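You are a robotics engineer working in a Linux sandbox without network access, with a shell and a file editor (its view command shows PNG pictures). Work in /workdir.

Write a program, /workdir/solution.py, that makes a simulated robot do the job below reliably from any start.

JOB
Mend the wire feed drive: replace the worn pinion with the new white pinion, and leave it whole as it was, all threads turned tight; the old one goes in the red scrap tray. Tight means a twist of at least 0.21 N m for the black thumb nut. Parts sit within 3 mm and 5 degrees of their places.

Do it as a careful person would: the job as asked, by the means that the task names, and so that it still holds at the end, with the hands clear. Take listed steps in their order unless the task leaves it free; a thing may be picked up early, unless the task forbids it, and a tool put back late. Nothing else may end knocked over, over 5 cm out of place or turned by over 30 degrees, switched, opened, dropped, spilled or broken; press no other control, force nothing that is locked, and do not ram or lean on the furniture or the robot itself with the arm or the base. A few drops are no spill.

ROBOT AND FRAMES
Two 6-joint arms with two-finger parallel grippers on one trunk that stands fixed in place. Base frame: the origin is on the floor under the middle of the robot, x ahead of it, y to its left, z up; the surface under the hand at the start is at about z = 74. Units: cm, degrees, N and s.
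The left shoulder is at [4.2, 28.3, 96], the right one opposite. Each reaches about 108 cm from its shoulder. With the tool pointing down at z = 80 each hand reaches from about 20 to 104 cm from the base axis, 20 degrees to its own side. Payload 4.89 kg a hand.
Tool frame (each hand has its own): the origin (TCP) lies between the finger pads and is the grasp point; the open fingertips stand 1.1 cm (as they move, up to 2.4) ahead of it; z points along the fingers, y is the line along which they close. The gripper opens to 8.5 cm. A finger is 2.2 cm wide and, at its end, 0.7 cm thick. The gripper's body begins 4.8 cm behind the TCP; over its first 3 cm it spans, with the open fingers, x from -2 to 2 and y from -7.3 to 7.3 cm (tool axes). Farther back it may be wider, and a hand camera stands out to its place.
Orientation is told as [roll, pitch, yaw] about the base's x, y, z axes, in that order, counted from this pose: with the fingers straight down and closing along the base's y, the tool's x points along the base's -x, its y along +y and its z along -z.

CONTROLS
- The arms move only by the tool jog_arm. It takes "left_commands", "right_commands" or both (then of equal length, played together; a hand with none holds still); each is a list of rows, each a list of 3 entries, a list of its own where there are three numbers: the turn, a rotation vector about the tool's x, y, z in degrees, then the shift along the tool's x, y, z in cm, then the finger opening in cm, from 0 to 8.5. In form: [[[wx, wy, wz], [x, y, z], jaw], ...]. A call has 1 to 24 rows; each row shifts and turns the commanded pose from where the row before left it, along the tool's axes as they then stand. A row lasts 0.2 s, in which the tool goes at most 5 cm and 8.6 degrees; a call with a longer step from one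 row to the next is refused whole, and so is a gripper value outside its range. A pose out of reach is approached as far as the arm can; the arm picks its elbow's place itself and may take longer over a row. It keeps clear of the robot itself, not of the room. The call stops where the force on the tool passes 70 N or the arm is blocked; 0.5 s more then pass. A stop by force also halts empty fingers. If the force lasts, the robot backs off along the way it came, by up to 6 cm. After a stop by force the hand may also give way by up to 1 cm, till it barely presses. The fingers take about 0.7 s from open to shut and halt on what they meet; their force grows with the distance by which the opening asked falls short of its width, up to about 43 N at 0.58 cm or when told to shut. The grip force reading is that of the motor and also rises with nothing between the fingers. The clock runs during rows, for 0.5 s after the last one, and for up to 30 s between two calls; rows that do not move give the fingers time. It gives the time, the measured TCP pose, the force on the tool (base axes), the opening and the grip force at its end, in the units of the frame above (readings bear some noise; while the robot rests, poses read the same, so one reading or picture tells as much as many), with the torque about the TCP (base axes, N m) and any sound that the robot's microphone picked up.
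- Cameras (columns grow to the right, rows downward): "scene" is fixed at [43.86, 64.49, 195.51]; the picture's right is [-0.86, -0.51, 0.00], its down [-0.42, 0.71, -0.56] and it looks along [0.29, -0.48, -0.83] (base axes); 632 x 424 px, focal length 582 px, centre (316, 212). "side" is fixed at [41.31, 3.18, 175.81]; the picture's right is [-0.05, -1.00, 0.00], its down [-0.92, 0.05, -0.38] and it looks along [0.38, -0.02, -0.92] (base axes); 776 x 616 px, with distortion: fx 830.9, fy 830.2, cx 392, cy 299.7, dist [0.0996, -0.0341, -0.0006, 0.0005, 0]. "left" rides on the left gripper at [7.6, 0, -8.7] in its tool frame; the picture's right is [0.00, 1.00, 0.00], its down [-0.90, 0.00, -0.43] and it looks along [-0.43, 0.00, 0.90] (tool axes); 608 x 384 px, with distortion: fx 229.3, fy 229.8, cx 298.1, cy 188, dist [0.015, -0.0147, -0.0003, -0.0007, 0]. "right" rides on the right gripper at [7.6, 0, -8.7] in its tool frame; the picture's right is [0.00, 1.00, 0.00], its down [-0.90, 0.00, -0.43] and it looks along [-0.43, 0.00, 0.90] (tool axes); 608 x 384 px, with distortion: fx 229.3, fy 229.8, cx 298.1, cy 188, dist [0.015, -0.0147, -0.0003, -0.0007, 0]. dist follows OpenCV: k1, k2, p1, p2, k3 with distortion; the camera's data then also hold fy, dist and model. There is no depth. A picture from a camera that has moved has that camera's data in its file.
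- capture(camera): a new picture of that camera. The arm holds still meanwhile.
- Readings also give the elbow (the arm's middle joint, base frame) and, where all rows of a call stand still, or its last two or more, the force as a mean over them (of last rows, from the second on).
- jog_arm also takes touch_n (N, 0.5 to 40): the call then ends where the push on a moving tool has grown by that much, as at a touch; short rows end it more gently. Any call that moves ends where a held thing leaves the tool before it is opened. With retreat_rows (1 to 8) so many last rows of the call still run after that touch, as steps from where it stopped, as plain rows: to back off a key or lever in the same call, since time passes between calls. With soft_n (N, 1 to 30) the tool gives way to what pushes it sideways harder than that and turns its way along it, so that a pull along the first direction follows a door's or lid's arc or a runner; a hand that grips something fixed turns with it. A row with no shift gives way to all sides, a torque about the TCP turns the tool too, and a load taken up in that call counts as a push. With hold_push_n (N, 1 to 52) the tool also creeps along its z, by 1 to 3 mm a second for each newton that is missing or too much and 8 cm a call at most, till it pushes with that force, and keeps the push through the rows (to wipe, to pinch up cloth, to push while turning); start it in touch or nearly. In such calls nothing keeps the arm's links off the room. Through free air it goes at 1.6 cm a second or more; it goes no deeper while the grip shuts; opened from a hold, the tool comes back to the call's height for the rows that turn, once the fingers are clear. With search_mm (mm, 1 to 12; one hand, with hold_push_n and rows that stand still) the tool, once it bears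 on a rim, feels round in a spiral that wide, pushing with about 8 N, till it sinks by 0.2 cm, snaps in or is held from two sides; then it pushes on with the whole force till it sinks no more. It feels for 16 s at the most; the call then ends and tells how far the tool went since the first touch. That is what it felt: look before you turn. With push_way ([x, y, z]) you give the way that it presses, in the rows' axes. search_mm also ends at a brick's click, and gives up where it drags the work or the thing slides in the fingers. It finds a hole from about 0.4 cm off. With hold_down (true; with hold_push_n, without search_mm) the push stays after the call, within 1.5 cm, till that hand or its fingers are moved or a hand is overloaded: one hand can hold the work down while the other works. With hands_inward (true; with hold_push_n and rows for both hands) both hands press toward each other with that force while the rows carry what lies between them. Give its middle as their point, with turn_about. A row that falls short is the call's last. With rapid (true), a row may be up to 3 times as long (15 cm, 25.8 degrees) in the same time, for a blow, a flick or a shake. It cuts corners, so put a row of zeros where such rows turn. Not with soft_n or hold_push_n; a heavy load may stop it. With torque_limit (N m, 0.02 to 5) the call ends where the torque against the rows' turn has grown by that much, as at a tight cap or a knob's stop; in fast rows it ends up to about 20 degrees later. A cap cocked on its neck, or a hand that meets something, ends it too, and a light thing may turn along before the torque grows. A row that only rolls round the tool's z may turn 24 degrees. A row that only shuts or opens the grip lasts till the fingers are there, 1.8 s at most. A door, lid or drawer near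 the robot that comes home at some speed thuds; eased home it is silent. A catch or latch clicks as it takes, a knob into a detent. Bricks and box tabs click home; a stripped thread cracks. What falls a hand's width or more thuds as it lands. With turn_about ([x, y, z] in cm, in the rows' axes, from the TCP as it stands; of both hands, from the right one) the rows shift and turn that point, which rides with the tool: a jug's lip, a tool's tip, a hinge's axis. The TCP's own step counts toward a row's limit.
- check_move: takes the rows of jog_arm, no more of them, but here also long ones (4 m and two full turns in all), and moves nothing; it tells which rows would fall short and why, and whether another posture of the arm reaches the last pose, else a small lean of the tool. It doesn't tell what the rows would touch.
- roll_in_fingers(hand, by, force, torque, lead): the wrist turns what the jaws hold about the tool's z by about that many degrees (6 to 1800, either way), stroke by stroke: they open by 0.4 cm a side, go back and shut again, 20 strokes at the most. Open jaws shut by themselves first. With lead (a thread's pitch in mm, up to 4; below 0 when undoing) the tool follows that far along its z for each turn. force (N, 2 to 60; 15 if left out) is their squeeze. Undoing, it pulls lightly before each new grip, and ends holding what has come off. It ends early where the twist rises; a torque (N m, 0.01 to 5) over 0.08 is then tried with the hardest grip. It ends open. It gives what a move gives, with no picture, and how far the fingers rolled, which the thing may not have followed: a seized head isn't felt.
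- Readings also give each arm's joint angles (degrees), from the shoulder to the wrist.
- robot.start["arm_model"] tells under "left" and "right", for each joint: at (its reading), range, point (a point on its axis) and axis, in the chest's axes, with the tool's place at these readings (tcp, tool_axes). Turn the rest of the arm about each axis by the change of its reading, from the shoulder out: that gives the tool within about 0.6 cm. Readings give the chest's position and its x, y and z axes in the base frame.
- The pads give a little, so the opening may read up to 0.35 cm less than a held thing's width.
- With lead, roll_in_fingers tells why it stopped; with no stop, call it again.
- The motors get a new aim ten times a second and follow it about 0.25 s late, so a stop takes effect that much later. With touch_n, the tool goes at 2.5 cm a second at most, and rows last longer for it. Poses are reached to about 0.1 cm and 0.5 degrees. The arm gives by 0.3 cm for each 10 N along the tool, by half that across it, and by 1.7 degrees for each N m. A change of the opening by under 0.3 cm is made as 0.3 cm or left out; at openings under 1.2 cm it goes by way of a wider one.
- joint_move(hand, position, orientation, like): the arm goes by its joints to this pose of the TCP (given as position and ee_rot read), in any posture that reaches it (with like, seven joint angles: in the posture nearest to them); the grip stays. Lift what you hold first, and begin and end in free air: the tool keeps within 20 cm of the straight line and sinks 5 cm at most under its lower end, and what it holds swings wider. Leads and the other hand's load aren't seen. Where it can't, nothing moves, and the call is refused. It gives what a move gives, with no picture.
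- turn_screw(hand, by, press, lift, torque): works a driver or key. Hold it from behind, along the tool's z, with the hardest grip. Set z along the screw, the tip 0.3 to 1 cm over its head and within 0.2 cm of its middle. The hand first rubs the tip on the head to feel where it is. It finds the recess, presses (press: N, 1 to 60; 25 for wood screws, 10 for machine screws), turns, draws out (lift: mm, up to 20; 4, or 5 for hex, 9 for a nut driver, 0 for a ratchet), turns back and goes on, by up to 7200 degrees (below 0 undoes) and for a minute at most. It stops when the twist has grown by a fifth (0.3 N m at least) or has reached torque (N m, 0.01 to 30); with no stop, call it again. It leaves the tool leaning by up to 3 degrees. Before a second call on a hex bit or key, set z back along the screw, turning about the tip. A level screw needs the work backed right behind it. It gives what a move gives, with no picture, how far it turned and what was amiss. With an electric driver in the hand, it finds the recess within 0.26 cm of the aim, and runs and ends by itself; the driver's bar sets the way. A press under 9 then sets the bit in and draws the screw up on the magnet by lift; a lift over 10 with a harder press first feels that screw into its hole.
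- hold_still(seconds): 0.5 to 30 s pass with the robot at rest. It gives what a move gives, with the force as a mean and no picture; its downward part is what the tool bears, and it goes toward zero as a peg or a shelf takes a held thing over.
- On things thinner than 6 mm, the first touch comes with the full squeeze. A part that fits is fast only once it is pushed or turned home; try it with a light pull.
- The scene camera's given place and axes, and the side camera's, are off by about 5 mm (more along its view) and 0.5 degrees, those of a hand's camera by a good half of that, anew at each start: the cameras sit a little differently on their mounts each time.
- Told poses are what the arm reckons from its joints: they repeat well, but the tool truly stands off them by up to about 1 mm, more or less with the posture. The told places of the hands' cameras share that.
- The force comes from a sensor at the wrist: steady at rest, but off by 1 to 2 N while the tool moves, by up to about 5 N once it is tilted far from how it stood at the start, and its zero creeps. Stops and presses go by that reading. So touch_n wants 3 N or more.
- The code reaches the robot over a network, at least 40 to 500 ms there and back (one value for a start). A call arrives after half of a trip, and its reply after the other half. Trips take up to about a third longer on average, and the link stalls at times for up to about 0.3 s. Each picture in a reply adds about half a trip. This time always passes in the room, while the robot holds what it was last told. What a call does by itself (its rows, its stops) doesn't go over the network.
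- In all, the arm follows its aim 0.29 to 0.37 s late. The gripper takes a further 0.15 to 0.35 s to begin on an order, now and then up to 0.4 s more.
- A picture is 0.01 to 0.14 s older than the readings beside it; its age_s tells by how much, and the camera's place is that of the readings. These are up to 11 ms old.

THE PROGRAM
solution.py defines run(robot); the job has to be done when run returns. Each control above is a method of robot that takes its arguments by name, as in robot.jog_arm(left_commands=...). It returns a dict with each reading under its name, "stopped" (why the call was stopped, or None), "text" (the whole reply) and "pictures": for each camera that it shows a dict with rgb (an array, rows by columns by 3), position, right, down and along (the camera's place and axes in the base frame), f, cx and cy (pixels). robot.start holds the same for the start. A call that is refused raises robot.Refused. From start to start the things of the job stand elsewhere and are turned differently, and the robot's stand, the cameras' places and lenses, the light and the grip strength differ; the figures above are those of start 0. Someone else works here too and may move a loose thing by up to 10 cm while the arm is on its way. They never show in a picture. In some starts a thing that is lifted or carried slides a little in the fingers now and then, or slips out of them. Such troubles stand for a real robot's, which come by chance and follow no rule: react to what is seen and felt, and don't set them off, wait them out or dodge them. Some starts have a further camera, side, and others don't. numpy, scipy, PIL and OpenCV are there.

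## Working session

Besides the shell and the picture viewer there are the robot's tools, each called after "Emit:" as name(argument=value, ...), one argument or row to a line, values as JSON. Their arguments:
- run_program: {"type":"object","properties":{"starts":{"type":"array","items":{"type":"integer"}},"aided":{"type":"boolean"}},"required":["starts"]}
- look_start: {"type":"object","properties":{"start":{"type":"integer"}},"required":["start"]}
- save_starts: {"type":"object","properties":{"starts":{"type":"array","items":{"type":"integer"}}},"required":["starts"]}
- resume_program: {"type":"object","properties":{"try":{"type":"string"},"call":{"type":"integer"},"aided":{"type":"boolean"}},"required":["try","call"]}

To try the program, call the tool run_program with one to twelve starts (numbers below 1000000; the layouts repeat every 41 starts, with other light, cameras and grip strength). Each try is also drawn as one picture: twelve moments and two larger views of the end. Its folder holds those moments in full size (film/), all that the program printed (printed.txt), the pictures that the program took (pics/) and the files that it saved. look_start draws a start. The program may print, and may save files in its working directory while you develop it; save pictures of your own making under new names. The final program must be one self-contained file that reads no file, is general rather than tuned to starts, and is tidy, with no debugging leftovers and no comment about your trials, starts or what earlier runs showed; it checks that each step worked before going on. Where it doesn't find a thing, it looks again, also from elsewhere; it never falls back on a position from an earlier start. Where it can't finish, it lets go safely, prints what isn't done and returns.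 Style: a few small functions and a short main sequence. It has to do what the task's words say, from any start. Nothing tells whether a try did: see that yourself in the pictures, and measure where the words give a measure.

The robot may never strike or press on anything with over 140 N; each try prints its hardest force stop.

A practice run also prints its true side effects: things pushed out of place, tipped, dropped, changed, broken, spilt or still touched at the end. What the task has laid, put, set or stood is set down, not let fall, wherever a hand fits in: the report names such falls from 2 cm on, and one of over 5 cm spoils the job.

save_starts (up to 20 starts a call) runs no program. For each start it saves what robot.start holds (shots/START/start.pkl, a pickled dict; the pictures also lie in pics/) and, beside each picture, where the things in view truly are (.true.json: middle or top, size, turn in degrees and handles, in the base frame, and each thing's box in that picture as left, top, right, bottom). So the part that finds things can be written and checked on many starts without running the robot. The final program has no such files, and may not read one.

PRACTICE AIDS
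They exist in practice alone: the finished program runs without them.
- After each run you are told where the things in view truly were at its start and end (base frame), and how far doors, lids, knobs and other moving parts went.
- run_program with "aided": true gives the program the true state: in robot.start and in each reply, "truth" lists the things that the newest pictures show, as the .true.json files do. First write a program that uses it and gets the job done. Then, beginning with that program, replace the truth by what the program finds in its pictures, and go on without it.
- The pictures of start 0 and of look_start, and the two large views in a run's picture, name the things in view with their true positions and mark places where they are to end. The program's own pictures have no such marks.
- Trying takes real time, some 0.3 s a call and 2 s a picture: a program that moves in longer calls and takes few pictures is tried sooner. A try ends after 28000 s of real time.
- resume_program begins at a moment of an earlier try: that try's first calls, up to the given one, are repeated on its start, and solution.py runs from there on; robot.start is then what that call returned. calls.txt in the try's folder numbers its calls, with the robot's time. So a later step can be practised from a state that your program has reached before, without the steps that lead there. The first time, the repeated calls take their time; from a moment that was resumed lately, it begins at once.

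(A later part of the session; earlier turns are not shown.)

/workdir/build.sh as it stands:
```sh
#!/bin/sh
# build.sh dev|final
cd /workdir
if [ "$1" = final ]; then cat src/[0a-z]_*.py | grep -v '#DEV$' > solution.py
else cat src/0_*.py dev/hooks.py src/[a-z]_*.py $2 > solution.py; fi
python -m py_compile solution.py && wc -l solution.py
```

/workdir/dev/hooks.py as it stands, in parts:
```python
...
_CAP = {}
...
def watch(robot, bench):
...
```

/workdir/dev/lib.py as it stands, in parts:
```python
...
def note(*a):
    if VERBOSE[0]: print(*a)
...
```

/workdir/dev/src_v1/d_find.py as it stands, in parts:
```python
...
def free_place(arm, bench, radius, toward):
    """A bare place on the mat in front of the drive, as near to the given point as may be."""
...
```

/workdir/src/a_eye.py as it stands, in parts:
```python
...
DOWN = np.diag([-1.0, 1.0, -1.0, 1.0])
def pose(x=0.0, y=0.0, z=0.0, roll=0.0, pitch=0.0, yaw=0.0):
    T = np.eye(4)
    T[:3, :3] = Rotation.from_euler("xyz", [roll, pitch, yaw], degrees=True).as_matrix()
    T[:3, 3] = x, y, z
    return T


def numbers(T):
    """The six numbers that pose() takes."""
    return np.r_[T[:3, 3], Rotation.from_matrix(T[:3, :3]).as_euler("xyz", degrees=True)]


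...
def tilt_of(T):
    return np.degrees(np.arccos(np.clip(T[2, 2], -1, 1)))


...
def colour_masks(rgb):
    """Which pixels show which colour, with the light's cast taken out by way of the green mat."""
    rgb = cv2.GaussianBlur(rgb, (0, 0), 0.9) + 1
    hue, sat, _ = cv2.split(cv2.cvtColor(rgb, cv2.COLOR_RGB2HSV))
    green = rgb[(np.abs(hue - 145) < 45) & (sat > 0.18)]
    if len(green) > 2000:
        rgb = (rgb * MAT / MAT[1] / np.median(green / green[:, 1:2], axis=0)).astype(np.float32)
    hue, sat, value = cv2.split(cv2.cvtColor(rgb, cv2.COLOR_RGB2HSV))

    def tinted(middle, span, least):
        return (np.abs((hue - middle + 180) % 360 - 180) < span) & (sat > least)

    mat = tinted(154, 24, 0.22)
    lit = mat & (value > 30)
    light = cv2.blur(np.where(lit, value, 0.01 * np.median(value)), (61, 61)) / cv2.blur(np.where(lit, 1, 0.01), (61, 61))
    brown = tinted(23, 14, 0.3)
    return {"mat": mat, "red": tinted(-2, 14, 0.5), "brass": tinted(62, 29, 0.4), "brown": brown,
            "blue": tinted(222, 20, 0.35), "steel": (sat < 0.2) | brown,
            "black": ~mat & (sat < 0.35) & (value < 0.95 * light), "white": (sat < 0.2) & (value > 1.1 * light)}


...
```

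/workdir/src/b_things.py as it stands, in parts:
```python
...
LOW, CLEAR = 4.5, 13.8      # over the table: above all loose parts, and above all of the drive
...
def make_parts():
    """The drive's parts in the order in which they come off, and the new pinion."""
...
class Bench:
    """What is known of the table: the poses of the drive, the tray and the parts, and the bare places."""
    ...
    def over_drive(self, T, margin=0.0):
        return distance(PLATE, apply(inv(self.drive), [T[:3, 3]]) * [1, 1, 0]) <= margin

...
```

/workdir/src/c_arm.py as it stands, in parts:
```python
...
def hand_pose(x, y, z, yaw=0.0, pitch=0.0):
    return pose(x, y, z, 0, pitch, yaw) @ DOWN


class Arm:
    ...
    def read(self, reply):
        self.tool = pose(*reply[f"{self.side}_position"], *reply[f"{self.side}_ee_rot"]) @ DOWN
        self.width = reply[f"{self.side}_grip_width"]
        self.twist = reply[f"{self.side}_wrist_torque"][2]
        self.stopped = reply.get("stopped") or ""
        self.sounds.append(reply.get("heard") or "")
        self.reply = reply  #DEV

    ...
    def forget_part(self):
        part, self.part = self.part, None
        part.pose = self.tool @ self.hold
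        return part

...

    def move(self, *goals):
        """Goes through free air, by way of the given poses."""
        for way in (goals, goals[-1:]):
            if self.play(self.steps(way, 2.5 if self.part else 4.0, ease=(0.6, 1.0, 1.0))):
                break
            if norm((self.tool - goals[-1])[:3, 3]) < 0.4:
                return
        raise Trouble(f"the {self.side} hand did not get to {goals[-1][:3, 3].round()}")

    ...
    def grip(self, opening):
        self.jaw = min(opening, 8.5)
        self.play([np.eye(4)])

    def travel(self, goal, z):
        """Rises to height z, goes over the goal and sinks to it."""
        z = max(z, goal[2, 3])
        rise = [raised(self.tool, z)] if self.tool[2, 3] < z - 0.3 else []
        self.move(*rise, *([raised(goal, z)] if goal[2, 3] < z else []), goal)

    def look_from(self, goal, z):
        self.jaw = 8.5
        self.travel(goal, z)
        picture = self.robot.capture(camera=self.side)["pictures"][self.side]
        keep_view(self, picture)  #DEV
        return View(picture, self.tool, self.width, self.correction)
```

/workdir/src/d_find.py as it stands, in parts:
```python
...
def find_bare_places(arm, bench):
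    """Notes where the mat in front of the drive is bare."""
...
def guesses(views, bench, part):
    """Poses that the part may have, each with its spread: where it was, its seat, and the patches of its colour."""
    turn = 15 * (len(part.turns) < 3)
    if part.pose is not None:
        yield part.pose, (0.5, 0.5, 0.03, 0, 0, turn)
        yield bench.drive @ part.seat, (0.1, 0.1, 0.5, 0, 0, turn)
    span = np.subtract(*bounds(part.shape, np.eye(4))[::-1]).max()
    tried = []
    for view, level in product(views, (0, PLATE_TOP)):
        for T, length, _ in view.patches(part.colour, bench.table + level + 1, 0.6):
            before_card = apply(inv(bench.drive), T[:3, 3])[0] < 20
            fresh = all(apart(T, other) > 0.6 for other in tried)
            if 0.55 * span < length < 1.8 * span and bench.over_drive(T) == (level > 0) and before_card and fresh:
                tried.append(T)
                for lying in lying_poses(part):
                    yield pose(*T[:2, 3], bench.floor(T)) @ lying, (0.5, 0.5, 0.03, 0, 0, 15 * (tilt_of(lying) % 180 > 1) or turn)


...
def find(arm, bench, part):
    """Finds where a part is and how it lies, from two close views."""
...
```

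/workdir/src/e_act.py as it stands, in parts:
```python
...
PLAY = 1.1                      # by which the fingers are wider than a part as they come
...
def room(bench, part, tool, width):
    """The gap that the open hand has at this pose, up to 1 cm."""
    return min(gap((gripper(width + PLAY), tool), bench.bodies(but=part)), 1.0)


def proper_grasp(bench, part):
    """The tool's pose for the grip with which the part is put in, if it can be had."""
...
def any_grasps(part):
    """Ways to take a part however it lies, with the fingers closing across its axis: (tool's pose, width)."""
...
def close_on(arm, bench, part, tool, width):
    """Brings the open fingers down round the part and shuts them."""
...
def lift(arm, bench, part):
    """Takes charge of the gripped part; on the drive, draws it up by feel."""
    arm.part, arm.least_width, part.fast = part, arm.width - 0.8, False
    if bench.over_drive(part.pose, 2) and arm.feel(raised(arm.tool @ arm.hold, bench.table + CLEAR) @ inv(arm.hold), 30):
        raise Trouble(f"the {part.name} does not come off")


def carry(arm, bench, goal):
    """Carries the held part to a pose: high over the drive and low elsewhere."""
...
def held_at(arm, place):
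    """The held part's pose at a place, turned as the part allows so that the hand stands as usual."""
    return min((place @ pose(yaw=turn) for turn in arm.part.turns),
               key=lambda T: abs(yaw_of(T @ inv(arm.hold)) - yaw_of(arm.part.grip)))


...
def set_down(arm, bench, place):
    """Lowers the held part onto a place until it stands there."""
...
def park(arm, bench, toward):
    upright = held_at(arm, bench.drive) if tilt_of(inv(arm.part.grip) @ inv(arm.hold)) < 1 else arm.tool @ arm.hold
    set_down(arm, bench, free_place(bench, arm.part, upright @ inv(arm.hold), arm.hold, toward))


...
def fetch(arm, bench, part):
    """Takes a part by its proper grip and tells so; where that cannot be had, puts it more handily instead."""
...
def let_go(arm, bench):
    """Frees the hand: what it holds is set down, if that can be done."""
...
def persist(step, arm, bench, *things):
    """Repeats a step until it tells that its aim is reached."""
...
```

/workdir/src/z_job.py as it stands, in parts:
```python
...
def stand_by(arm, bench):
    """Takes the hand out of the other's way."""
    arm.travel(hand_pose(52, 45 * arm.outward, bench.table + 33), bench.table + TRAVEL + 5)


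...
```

```bash
cd /workdir && python - <<'E'
p='/workdir/src/c_arm.py'; s=open(p).read()
s=s.replace('''    def move(self, *goals):
        """Goes through free air, by way of the given poses."""''','''    def move(self, *goals, within=0.4):
        """Goes through free air, by way of the given poses."""''')
s=s.replace("if norm((self.tool - goals[-1])[:3, 3]) < 0.4:","if norm((self.tool - goals[-1])[:3, 3]) < within:")
s=s.replace("    def travel(self, goal, z):","    def travel(self, goal, z, within=0.4):")
s=s.replace("else []), goal)\n","else []), goal, within=within)\n")
s=s.replace("        self.travel(goal, z)\n        picture","        self.travel(goal, z, within=np.inf)\n        picture")
open(p,'w').write(s)
p='/workdir/src/a_eye.py'; s=open(p).read()
s=s.replace('"white": (sat < 0.2) & (value > 1.1 * light)}','"white": (sat < 0.2) & (value > 0.6 * light)}')
open(p,'w').write(s)
p='/workdir/src/d_find.py'; s=open(p).read()
s=s.replace('''    if part.pose is not None:
        yield part.pose, (0.5, 0.5, 0.03, 0, 0, turn)
        yield bench.drive @ part.seat, (0.1, 0.1, 0.5, 0, 0, turn)
''','''    if part.pose is not None:
        yield bench.drive @ part.seat, (0.1, 0.1, 0.5, 0, 0, turn)
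''')
open(p,'w').write(s)
E
cat > dev/x_flip.py <<'E'


import random
_lying = lying_poses
def truth_of(part):
    return [t for t in _CAP.get("truth") or [] if t["name"].endswith(part.name.split()[-1]) and "tilt" in t
            and (not part.name.endswith("pinion") or t["name"] == part.name)]
def lying_poses(part):
    ts = truth_of(part)
    if len(ts) > 1 and part.pose is not None:
        ts = [min(ts, key=lambda t: norm(np.array(t["centre"][:2]) - part.pose[:2, 3]))]
    want = ts[0]["tilt"] if ts else 0
    poses = list(_lying(part)); off = min(abs(tilt_of(T) - want) for T in poses)
    return (T for T in poses if abs(tilt_of(T) - want) < off + 1)

def turn_down(arm, bench, part):
    find_bare_places(arm, bench)
    plans = []
    for tool, width in any_grasps(part):
        cramped = 200 * max(0, 0.5 - room(bench, part, tool, width))
        for pitch in range(-30, 61, 15):
            after = hand_pose(0, 0, 0, 90 * arm.outward, pitch)
            plans.append((-tilt_of(after @ inv(tool) @ part.pose) + cramped + random.random(), tool, width, after))
    cost, tool, width, after = min(plans, key=lambda plan: plan[0])
    note("turn down", part.name, round(cost), numbers(tool @ DOWN), round(width, 2), numbers(after @ DOWN))
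    place = free_place(bench, part, after, inv(tool) @ part.pose, part.pose)
    close_on(arm, bench, part, tool, width)
    lift(arm, bench, part)
    set_down(arm, bench, place)
    return True

def down_step(arm, bench, part):
    find(arm, bench, part); return turn_down(arm, bench, part)

def up_step(arm, bench, part):
    find(arm, bench, part)
    if proper_grasp(bench, part) is not None and not bench.over_drive(part.pose, 7): return True
    if fetch(arm, bench, part): park(arm, bench, bench.drive @ pose(-20, 4))

def drop_step(arm, bench, part):
    find(arm, bench, part)
    if not fetch(arm, bench, part): return False
    x, y = random.uniform(-7, 0), random.uniform(-6, 6)
    T = held_at(arm, bench.drive @ pose(x, y, CLEAR))
    carry(arm, bench, T)
    arm.move(T @ pose(roll=random.uniform(-12, 12), pitch=random.uniform(-12, 12)) @ inv(arm.hold))
    note("DROP", part.name, x, y)
    arm.forget_part(); arm.grip(arm.width + PLAY); let_go(arm, bench)
    return True

def run(robot):
    global TRIES
    left, right = Arm(robot, "left"), Arm(robot, "right")
    old, new = make_parts()
    bench = Bench([*old, new]); watch(robot, bench)
    random.seed(int(robot.start["left_position"][0] * 100) + int(robot.start["pictures"]["left"]["rgb"].sum() % 1000))
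    stand_by(right, bench)
    persist(find_drive, left, bench)
    note("check", robot.check_move(left_commands=[[[0, 0, 0], [0, 0, -2], 3]]))
    note("check", robot.check_move(left_commands=[[[0, 0, 0], [0, 0, -2], 3], [[0, 0, 0], [60, 60, -2], 3]]))
    for part in old:
        persist(take_off, left, bench, part)
    TRIES = 5
    for part in [old[5], old[6], old[0], old[3], new]:
        for step in (down_step, down_step, up_step):
            try: persist(step, left, bench, part)
            except Trouble as t: note("GAVE UP", t)
    for part in [old[5], old[6], old[1], old[4], new, old[2]]:
        for step in (drop_step, up_step):
            try: persist(step, left, bench, part)
            except Trouble as t: note("GAVE UP", t)

print = lambda *a: None
E
./build.sh dev dev/x_flip.py
```

```text
1095 solution.py
```

Emit:
run_program(
  starts=[9,28,3,17],
  aided=true,
)

```text
start 9: the program crashed; ended at 2 s after 1 calls; force stops 0; side effects: none; picture: runs/014_start9/film.png
truly, at the start (base frame, cm): white pinion middle [71.1, -1.4, 74.9], turned 168.0 degrees; brass wire guide middle [84.8, 0.0, 83.1], turned -90.0 degrees; red bearing bar middle [82.0, 0.0, 84.9], turned -90.0 degrees; steel feed roller middle [82.0, 3.2, 83.1], turned -90.0 degrees; steel feed roller middle [82.0, -3.2, 83.1], turned -90.0 degrees; blue pinion cap middle [82.0, 0.0, 83.6], turned -90.0 degrees; black thumb nut middle [82.0, 3.2, 86.2], turned -90.0 degrees; black thumb nut middle [82.0, -3.2, 86.2], turned -90.0 degrees; worn pinion middle [82.0, 0.0, 82.0], turned -90.0 degrees; scrap top [85.0, -32.0, 74.4], turned -90.0 degrees
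truly, at the end (base frame, cm): white pinion middle [71.1, -1.4, 74.9], turned 168.0 degrees; brass wire guide middle [84.8, 0.0, 83.1], turned -90.0 degrees; red bearing bar middle [82.0, 0.0, 84.9], turned -90.0 degrees; steel feed roller middle [82.0, 3.2, 83.1], turned -90.0 degrees; steel feed roller middle [82.0, -3.2, 83.1], turned -90.0 degrees; blue pinion cap middle [82.0, 0.0, 83.6], turned -90.0 degrees; black thumb nut middle [82.0, 3.2, 86.2], turned -90.0 degrees; black thumb nut middle [82.0, -3.2, 86.2], turned -90.0 degrees; worn pinion middle [82.0, 0.0, 82.0], turned -90.0 degrees; scrap top [85.0, -32.0, 74.4], turned -90.0 degrees
Traceback (most recent call last):
  File "solution.py", line 1079, in run
    stand_by(right, bench)
    ~~~~~~~~^^^^^^^^^^^^^^
  File "solution.py", line 999, in stand_by
    arm.travel(hand_pose(52, 45 * arm.outward, bench.table + 33), bench.table + TRAVEL + 5)
    ~~~~~~~~~~^^^^^^^^^^^^^^^^^^^^^^^^^^^^^^^^^^^^^^^^^^^^^^^^^^^^^^^^^^^^^^^^^^^^^^^^^^^^^
  File "solution.py", line 498, in travel
    self.move(*rise, *([raised(goal, z)] if goal[2, 3] < z else []), goal, within=within)
    ~~~~~~~~~^^^^^^^^^^^^^^^^^^^^^^^^^^^^^^^^^^^^^^^^^^^^^^^^^^^^^^^^^^^^^^^^^^^^^^^^^^^^
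  File "solution.py", line 474, in move
    if self.play(self.steps(way, 2.5 if self.part else 4.0, ease=(0.6, 1.0, 1.0))):
       ~~~~~~~~~^^^^^^^^^^^^^^^^^^^^^^^^^^^^^^^^^^^^^^^^^^^^^^^^^^^^^^^^^^^^^^^^^^
  File "solution.py", line 450, in play
    trace(self, options)  #DEV
    ~~~~~^^^^^^^^^^^^^^^
  File "solution.py", line 21, in trace
    note("      .", arm.side[0], numbers(arm.tool @ DOWN), "w", arm.width, "F", r[arm.side + "_force"], "T", arm.twist, options or "", arm.stopped[:60], arm.sounds[-1])
    ~~~~^^^^^^^^^^^^^^^^^^^^^^^^^^^^^^^^^^^^^^^^^^^^^^^^^^^^^^^^^^^^^^^^^^^^^^^^^^^^^^^^^^^^^^^^^^^^^^^^^^^^^^^^^^^^^^^^^^^^^^^^^^^^^^^^^^^^^^^^^^^^^^^^^^^^^^^^^^^^^^^^
  File "solution.py", line 18, in note
    print("%6.1f" % _T[0], *a, file=_LOG, flush=True)
    ~~~~~^^^^^^^^^^^^^^^^^^^^^^^^^^^^^^^^^^^^^^^^^^^^
TypeError: <lambda>() got an unexpected keyword argument 'file'

start 28: the program crashed; ended at 3 s after 1 calls; force stops 0; side effects: none; picture: runs/014_start28/film.png
truly, at the start (base frame, cm): white pinion middle [81.4, 0.2, 74.9], turned -83.0 degrees; brass wire guide middle [89.9, 15.0, 83.1], turned -90.0 degrees; red bearing bar middle [87.0, 15.0, 84.9], turned -90.0 degrees; steel feed roller middle [87.0, 18.2, 83.1], turned -90.0 degrees; steel feed roller middle [87.0, 11.8, 83.1], turned -90.0 degrees; black thumb nut middle [87.0, 18.2, 86.2], turned -90.0 degrees; black thumb nut middle [87.0, 11.8, 86.2], turned -90.0 degrees; worn pinion middle [87.0, 15.0, 82.0], turned -90.0 degrees; scrap top [90.0, -17.0, 74.4], turned -90.0 degrees; red scrap tray middle [90.0, -17.0, 75.5], turned -90.0 degrees
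truly, at the end (base frame, cm): white pinion middle [81.4, 0.2, 74.9], turned -83.0 degrees; brass wire guide middle [89.9, 15.0, 83.1], turned -90.0 degrees; red bearing bar middle [87.0, 15.0, 84.9], turned -90.0 degrees; steel feed roller middle [87.0, 18.2, 83.1], turned -90.0 degrees; steel feed roller middle [87.0, 11.8, 83.1], turned -90.0 degrees; blue pinion cap middle [87.0, 15.0, 83.6], turned -90.0 degrees; black thumb nut middle [87.0, 18.2, 86.2], turned -90.0 degrees; black thumb nut middle [87.0, 11.8, 86.2], turned -90.0 degrees; worn pinion middle [87.0, 15.0, 82.0], turned -90.0 degrees; scrap top [90.0, -17.0, 74.4], turned -90.0 degrees
Traceback (most recent call last):
  File "solution.py", line 1079, in run
    stand_by(right, bench)
    ~~~~~~~~^^^^^^^^^^^^^^
  File "solution.py", line 999, in stand_by
    arm.travel(hand_pose(52, 45 * arm.outward, bench.table + 33), bench.table + TRAVEL + 5)
    ~~~~~~~~~~^^^^^^^^^^^^^^^^^^^^^^^^^^^^^^^^^^^^^^^^^^^^^^^^^^^^^^^^^^^^^^^^^^^^^^^^^^^^^
  File "solution.py", line 498, in travel
    self.move(*rise, *([raised(goal, z)] if goal[2, 3] < z else []), goal, within=within)
    ~~~~~~~~~^^^^^^^^^^^^^^^^^^^^^^^^^^^^^^^^^^^^^^^^^^^^^^^^^^^^^^^^^^^^^^^^^^^^^^^^^^^^
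  File "solution.py", line 474, in move
    if self.play(self.steps(way, 2.5 if self.part else 4.0, ease=(0.6, 1.0, 1.0))):
       ~~~~~~~~~^^^^^^^^^^^^^^^^^^^^^^^^^^^^^^^^^^^^^^^^^^^^^^^^^^^^^^^^^^^^^^^^^^
  File "solution.py", line 450, in play
    trace(self, options)  #DEV
    ~~~~~^^^^^^^^^^^^^^^
  File "solution.py", line 21, in trace
    note("      .", arm.side[0], numbers(arm.tool @ DOWN), "w", arm.width, "F", r[arm.side + "_force"], "T", arm.twist, options or "", arm.stopped[:60], arm.sounds[-1])
    ~~~~^^^^^^^^^^^^^^^^^^^^^^^^^^^^^^^^^^^^^^^^^^^^^^^^^^^^^^^^^^^^^^^^^^^^^^^^^^^^^^^^^^^^^^^^^^^^^^^^^^^^^^^^^^^^^^^^^^^^^^^^^^^^^^^^^^^^^^^^^^^^^^^^^^^^^^^^^^^^^^^^
  File "solution.py", line 18, in note
    print("%6.1f" % _T[0], *a, file=_LOG, flush=True)
    ~~~~~^^^^^^^^^^^^^^^^^^^^^^^^^^^^^^^^^^^^^^^^^^^^
TypeError: <lambda>() got an unexpected keyword argument 'file'

start 3: the program crashed; ended at 3 s after 1 calls; force stops 0; side effects: none; picture: runs/014_start3/film.png
truly, at the start (base frame, cm): white pinion middle [71.7, 21.6, 74.9], turned 146.0 degrees; brass wire guide middle [79.9, 5.0, 83.1], turned -90.0 degrees; red bearing bar middle [77.0, 5.0, 84.9], turned -90.0 degrees; steel feed roller middle [77.0, 8.2, 83.1], turned -90.0 degrees; steel feed roller middle [77.0, 1.8, 83.1], turned -90.0 degrees; black thumb nut middle [77.0, 8.2, 86.2], turned -90.0 degrees; black thumb nut middle [77.0, 1.8, 86.2], turned -90.0 degrees; worn pinion middle [77.0, 5.0, 82.0], turned -90.0 degrees; scrap top [80.0, -27.0, 74.4], turned -90.0 degrees; red scrap tray middle [80.0, -27.0, 75.5], turned -90.0 degrees
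truly, at the end (base frame, cm): white pinion middle [71.7, 21.6, 74.9], turned 146.0 degrees; brass wire guide middle [79.9, 5.0, 83.1], turned -90.0 degrees; red bearing bar middle [77.0, 5.0, 84.9], turned -90.0 degrees; steel feed roller middle [77.0, 8.2, 83.1], turned -90.0 degrees; steel feed roller middle [77.0, 1.8, 83.1], turned -90.0 degrees; black thumb nut middle [77.0, 8.2, 86.2], turned -90.0 degrees; black thumb nut middle [77.0, 1.8, 86.2], turned -90.0 degrees; worn pinion middle [77.0, 5.0, 82.0], turned -90.0 degrees; scrap top [80.0, -27.0, 74.4], turned -90.0 degrees
Traceback (most recent call last):
  File "solution.py", line 1079, in run
    stand_by(right, bench)
    ~~~~~~~~^^^^^^^^^^^^^^
  File "solution.py", line 999, in stand_by
    arm.travel(hand_pose(52, 45 * arm.outward, bench.table + 33), bench.table + TRAVEL + 5)
    ~~~~~~~~~~^^^^^^^^^^^^^^^^^^^^^^^^^^^^^^^^^^^^^^^^^^^^^^^^^^^^^^^^^^^^^^^^^^^^^^^^^^^^^
  File "solution.py", line 498, in travel
    self.move(*rise, *([raised(goal, z)] if goal[2, 3] < z else []), goal, within=within)
    ~~~~~~~~~^^^^^^^^^^^^^^^^^^^^^^^^^^^^^^^^^^^^^^^^^^^^^^^^^^^^^^^^^^^^^^^^^^^^^^^^^^^^
  File "solution.py", line 474, in move
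    if self.play(self.steps(way, 2.5 if self.part else 4.0, ease=(0.6, 1.0, 1.0))):
       ~~~~~~~~~^^^^^^^^^^^^^^^^^^^^^^^^^^^^^^^^^^^^^^^^^^^^^^^^^^^^^^^^^^^^^^^^^^
  File "solution.py", line 450, in play
    trace(self, options)  #DEV
    ~~~~~^^^^^^^^^^^^^^^
  File "solution.py", line 21, in trace
    note("      .", arm.side[0], numbers(arm.tool @ DOWN), "w", arm.width, "F", r[arm.side + "_force"], "T", arm.twist, options or "", arm.stopped[:60], arm.sounds[-1])
    ~~~~^^^^^^^^^^^^^^^^^^^^^^^^^^^^^^^^^^^^^^^^^^^^^^^^^^^^^^^^^^^^^^^^^^^^^^^^^^^^^^^^^^^^^^^^^^^^^^^^^^^^^^^^^^^^^^^^^^^^^^^^^^^^^^^^^^^^^^^^^^^^^^^^^^^^^^^^^^^^^^^^
  File "solution.py", line 18, in note
    print("%6.1f" % _T[0], *a, file=_LOG, flush=True)
    ~~~~~^^^^^^^^^^^^^^^^^^^^^^^^^^^^^^^^^^^^^^^^^^^^
TypeError: <lambda>() got an unexpected keyword argument 'file'

start 17: the program crashed; ended at 3 s after 1 calls; force stops 0; side effects: none; picture: runs/014_start17/film.png
truly, at the start (base frame, cm): white pinion middle [62.1, 35.7, 74.9], turned -162.0 degrees; brass wire guide middle [69.9, 10.0, 83.1], turned -90.0 degrees; red bearing bar middle [67.0, 10.0, 84.9], turned -90.0 degrees; steel feed roller middle [67.0, 13.2, 83.1], turned -90.0 degrees; steel feed roller middle [67.0, 6.8, 83.1], turned -90.0 degrees; black thumb nut middle [67.0, 13.2, 86.2], turned -90.0 degrees; black thumb nut middle [67.0, 6.8, 86.2], turned -90.0 degrees; worn pinion middle [67.0, 10.0, 82.0], turned -90.0 degrees; scrap top [70.0, -22.0, 74.4], turned -90.0 degrees; red scrap tray middle [70.0, -22.0, 75.5], turned -90.0 degrees
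truly, at the end (base frame, cm): white pinion middle [62.1, 35.7, 74.9], turned -162.0 degrees; brass wire guide middle [69.9, 10.0, 83.1], turned -90.0 degrees; red bearing bar middle [67.0, 10.0, 84.9], turned -90.0 degrees; steel feed roller middle [67.0, 13.2, 83.1], turned -90.0 degrees; steel feed roller middle [67.0, 6.8, 83.1], turned -90.0 degrees; black thumb nut middle [67.0, 13.2, 86.2], turned -90.0 degrees; black thumb nut middle [67.0, 6.8, 86.2], turned -90.0 degrees; worn pinion middle [67.0, 10.0, 82.0], turned -90.0 degrees; scrap top [70.0, -22.0, 74.4], turned -90.0 degrees; red scrap tray middle [70.0, -22.0, 75.5], turned -90.0 degrees
Traceback (most recent call last):
  File "solution.py", line 1079, in run
    stand_by(right, bench)
    ~~~~~~~~^^^^^^^^^^^^^^
  File "solution.py", line 999, in stand_by
    arm.travel(hand_pose(52, 45 * arm.outward, bench.table + 33), bench.table + TRAVEL + 5)
    ~~~~~~~~~~^^^^^^^^^^^^^^^^^^^^^^^^^^^^^^^^^^^^^^^^^^^^^^^^^^^^^^^^^^^^^^^^^^^^^^^^^^^^^
  File "solution.py", line 498, in travel
    self.move(*rise, *([raised(goal, z)] if goal[2, 3] < z else []), goal, within=within)
    ~~~~~~~~~^^^^^^^^^^^^^^^^^^^^^^^^^^^^^^^^^^^^^^^^^^^^^^^^^^^^^^^^^^^^^^^^^^^^^^^^^^^^
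  File "solution.py", line 474, in move
    if self.play(self.steps(way, 2.5 if self.part else 4.0, ease=(0.6, 1.0, 1.0))):
       ~~~~~~~~~^^^^^^^^^^^^^^^^^^^^^^^^^^^^^^^^^^^^^^^^^^^^^^^^^^^^^^^^^^^^^^^^^^
  File "solution.py", line 450, in play
    trace(self, options)  #DEV
    ~~~~~^^^^^^^^^^^^^^^
  File "solution.py", line 21, in trace
    note("      .", arm.side[0], numbers(arm.tool @ DOWN), "w", arm.width, "F", r[arm.side + "_force"], "T", arm.twist, options or "", arm.stopped[:60], arm.sounds[-1])
    ~~~~^^^^^^^^^^^^^^^^^^^^^^^^^^^^^^^^^^^^^^^^^^^^^^^^^^^^^^^^^^^^^^^^^^^^^^^^^^^^^^^^^^^^^^^^^^^^^^^^^^^^^^^^^^^^^^^^^^^^^^^^^^^^^^^^^^^^^^^^^^^^^^^^^^^^^^^^^^^^^^^^
  File "solution.py", line 18, in note
    print("%6.1f" % _T[0], *a, file=_LOG, flush=True)
    ~~~~~^^^^^^^^^^^^^^^^^^^^^^^^^^^^^^^^^^^^^^^^^^^^
TypeError: <lambda>() got an unexpected keyword argument 'file'
```

```bash
cd /workdir && sed -i '/^print = lambda/d' dev/x_flip.py && cat > dev/tail.py <<'E'


_run = run
def run(robot):
    import traceback, builtins, sys
    global print
    seen = []
    def print(*a, **k):
        if "file" in k or (a not in seen and len(seen) < 6 and not globals().get("QUIET")): builtins.print(*a, **k)
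        if "file" not in k: seen.append(a)
    try: _run(robot)
    except Exception as e:
        note(traceback.format_exc()); builtins.print("CRASH", repr(e)[:150])
E
echo 'QUIET = True' >> dev/x_flip.py; sed -i 's#src/\[a-z\]_\*.py $2 >#src/[a-z]_*.py $2 dev/tail.py >#' build.sh && ./build.sh dev dev/x_flip.py && tail -5 solution.py
```

```text
1108 solution.py
        if "file" in k or (a not in seen and len(seen) < 6 and not globals().get("QUIET")): builtins.print(*a, **k)
        if "file" not in k: seen.append(a)
    try: _run(robot)
    except Exception as e:
        note(traceback.format_exc()); builtins.print("CRASH", repr(e)[:150])
```

Emit:
run_program(
  starts=[9,28,3,17],
  aided=true,
)

```text
start 9: the program ran to its end; ended at 3468 s after 1423 calls; force stops 0; side effects: none; picture: runs/015_start9/film.png
truly, at the start (base frame, cm): white pinion middle [71.1, -1.4, 74.9], turned 168.0 degrees; brass wire guide middle [84.8, 0.0, 83.1], turned -90.0 degrees; red bearing bar middle [82.0, 0.0, 84.9], turned -90.0 degrees; steel feed roller middle [82.0, 3.2, 83.1], turned -90.0 degrees; steel feed roller middle [82.0, -3.2, 83.1], turned -90.0 degrees; blue pinion cap middle [82.0, 0.0, 83.6], turned -90.0 degrees; black thumb nut middle [82.0, 3.2, 86.2], turned -90.0 degrees; black thumb nut middle [82.0, -3.2, 86.2], turned -90.0 degrees; worn pinion middle [82.0, 0.0, 82.0], turned -90.0 degrees; scrap top [85.0, -32.0, 74.4], turned -90.0 degrees
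truly, at the end (base frame, cm): white pinion middle [66.0, -24.0, 74.9], turned 162.0 degrees; brass wire guide middle [66.4, -4.3, 75.1], turned -82.0 degrees; red bearing bar middle [65.9, -0.4, 74.5], turned -161.0 degrees; steel feed roller middle [60.1, 4.1, 75.2], turned -82.0 degrees; steel feed roller middle [59.5, -8.6, 75.9], turned 177.0 degrees; black thumb nut middle [53.0, 2.0, 75.3], turned -38.0 degrees; black thumb nut middle [54.1, 20.0, 74.8], turned -109.0 degrees; worn pinion middle [68.1, -11.9, 74.9], turned -91.0 degrees; scrap top [85.0, -32.0, 74.4], turned -90.0 degrees; leaflet middle [111.1, 2.6, 87.3], turned -102.0 degrees; red scrap tray middle [85.0, -32.0, 75.5], turned -90.0 degrees
solution.py:648: UserWarning: Gimbal lock detected. Setting third angle to zero since it is not possible to uniquely determine all angles.
  show_ranks(ranks, bench, part)  #DEV
solution.py:1055: UserWarning: Gimbal lock detected. Setting third angle to zero since it is not possible to uniquely determine all angles.
  find(arm, bench, part); return turn_down(arm, bench, part)
solution.py:1058: UserWarning: Gimbal lock detected. Setting third angle to zero since it is not possible to uniquely determine all angles.
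  find(arm, bench, part)

start 28: the program ran to its end; ended at 3283 s after 1596 calls; force stops 1, the hardest at 88 N; side effects: fd pinion on the floor; picture: runs/015_start28/film.png
truly, at the start (base frame, cm): white pinion middle [81.4, 0.2, 74.9], turned -83.0 degrees; brass wire guide middle [89.9, 15.0, 83.1], turned -90.0 degrees; red bearing bar middle [87.0, 15.0, 84.9], turned -90.0 degrees; steel feed roller middle [87.0, 18.2, 83.1], turned -90.0 degrees; steel feed roller middle [87.0, 11.8, 83.1], turned -90.0 degrees; black thumb nut middle [87.0, 18.2, 86.2], turned -90.0 degrees; black thumb nut middle [87.0, 11.8, 86.2], turned -90.0 degrees; worn pinion middle [87.0, 15.0, 82.0], turned -90.0 degrees; scrap top [90.0, -17.0, 74.4], turned -90.0 degrees; red scrap tray middle [90.0, -17.0, 75.5], turned -90.0 degrees
truly, at the end (base frame, cm): white pinion middle [60.0, 9.4, 0.9], turned 153.0 degrees; brass wire guide middle [62.3, 26.9, 75.1], turned -92.0 degrees; red bearing bar middle [74.5, 16.0, 74.5], turned -26.0 degrees; steel feed roller middle [62.9, 12.3, 75.2], turned -145.0 degrees; steel feed roller middle [84.6, 9.1, 82.9], turned -176.0 degrees; blue pinion cap middle [72.9, 35.9, 74.6], turned 94.0 degrees; black thumb nut middle [62.9, 40.3, 74.8], turned 109.0 degrees; black thumb nut middle [69.0, -7.0, 74.8], turned -145.0 degrees; worn pinion middle [59.0, -5.0, 74.9], turned -90.0 degrees; scrap top [90.0, -17.0, 74.4], turned -90.0 degrees; red scrap tray middle [90.0, -17.0, 75.5], turned -90.0 degrees; leaflet middle [115.4, 18.6, 87.3], turned -91.0 degrees
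solution.py:648: UserWarning: Gimbal lock detected. Setting third angle to zero since it is not possible to uniquely determine all angles.
  show_ranks(ranks, bench, part)  #DEV
solution.py:1055: UserWarning: Gimbal lock detected. Setting third angle to zero since it is not possible to uniquely determine all angles.
  find(arm, bench, part); return turn_down(arm, bench, part)
solution.py:1058: UserWarning: Gimbal lock detected. Setting third angle to zero since it is not possible to uniquely determine all angles.
  find(arm, bench, part)
solution.py:1063: UserWarning: Gimbal lock detected. Setting third angle to zero since it is not possible to uniquely determine all angles.
  find(arm, bench, part)

start 3: the program ran to its end; ended at 1949 s after 936 calls; force stops 0; side effects: none; picture: runs/015_start3/film.png
truly, at the start (base frame, cm): white pinion middle [71.7, 21.6, 74.9], turned 146.0 degrees; brass wire guide middle [79.9, 5.0, 83.1], turned -90.0 degrees; red bearing bar middle [77.0, 5.0, 84.9], turned -90.0 degrees; steel feed roller middle [77.0, 8.2, 83.1], turned -90.0 degrees; steel feed roller middle [77.0, 1.8, 83.1], turned -90.0 degrees; black thumb nut middle [77.0, 8.2, 86.2], turned -90.0 degrees; black thumb nut middle [77.0, 1.8, 86.2], turned -90.0 degrees; worn pinion middle [77.0, 5.0, 82.0], turned -90.0 degrees; scrap top [80.0, -27.0, 74.4], turned -90.0 degrees; red scrap tray middle [80.0, -27.0, 75.5], turned -90.0 degrees
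truly, at the end (base frame, cm): white pinion middle [45.3, 13.3, 74.9], turned 173.0 degrees; brass wire guide middle [62.4, 25.0, 75.1], turned -90.0 degrees; red bearing bar middle [68.9, 8.5, 74.5], turned -77.0 degrees; steel feed roller middle [52.7, 2.6, 75.2], turned -122.0 degrees; steel feed roller middle [63.0, 5.0, 75.2], turned 145.0 degrees; black thumb nut middle [66.7, -32.6, 74.8], turned 48.0 degrees; black thumb nut middle [53.0, 36.9, 74.8], turned -64.0 degrees; worn pinion middle [62.9, -7.0, 74.9], turned -90.0 degrees; scrap top [80.0, -27.0, 74.4], turned -90.0 degrees; red scrap tray middle [80.0, -27.0, 75.5], turned -90.0 degrees; leaflet middle [109.0, 10.5, 87.3], turned -102.0 degrees
solution.py:648: UserWarning: Gimbal lock detected. Setting third angle to zero since it is not possible to uniquely determine all angles.
  show_ranks(ranks, bench, part)  #DEV
solution.py:1058: UserWarning: Gimbal lock detected. Setting third angle to zero since it is not possible to uniquely determine all angles.
  find(arm, bench, part)
solution.py:1055: UserWarning: Gimbal lock detected. Setting third angle to zero since it is not possible to uniquely determine all angles.
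  find(arm, bench, part); return turn_down(arm, bench, part)

start 17: the program ran to its end; ended at 5081 s after 2319 calls; force stops 0; side effects: none; picture: runs/015_start17/film.png
truly, at the start (base frame, cm): white pinion middle [62.1, 35.7, 74.9], turned -162.0 degrees; brass wire guide middle [69.9, 10.0, 83.1], turned -90.0 degrees; red bearing bar middle [67.0, 10.0, 84.9], turned -90.0 degrees; steel feed roller middle [67.0, 13.2, 83.1], turned -90.0 degrees; steel feed roller middle [67.0, 6.8, 83.1], turned -90.0 degrees; black thumb nut middle [67.0, 13.2, 86.2], turned -90.0 degrees; black thumb nut middle [67.0, 6.8, 86.2], turned -90.0 degrees; worn pinion middle [67.0, 10.0, 82.0], turned -90.0 degrees; scrap top [70.0, -22.0, 74.4], turned -90.0 degrees; red scrap tray middle [70.0, -22.0, 75.5], turned -90.0 degrees
truly, at the end (base frame, cm): 
solution.py:648: UserWarning: Gimbal lock detected. Setting third angle to zero since it is not possible to uniquely determine all angles.
  show_ranks(ranks, bench, part)  #DEV
solution.py:1058: UserWarning: Gimbal lock detected. Setting third angle to zero since it is not possible to uniquely determine all angles.
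  find(arm, bench, part)
solution.py:1055: UserWarning: Gimbal lock detected. Setting third angle to zero since it is not possible to uniquely determine all angles.
  find(arm, bench, part); return turn_down(arm, bench, part)
```

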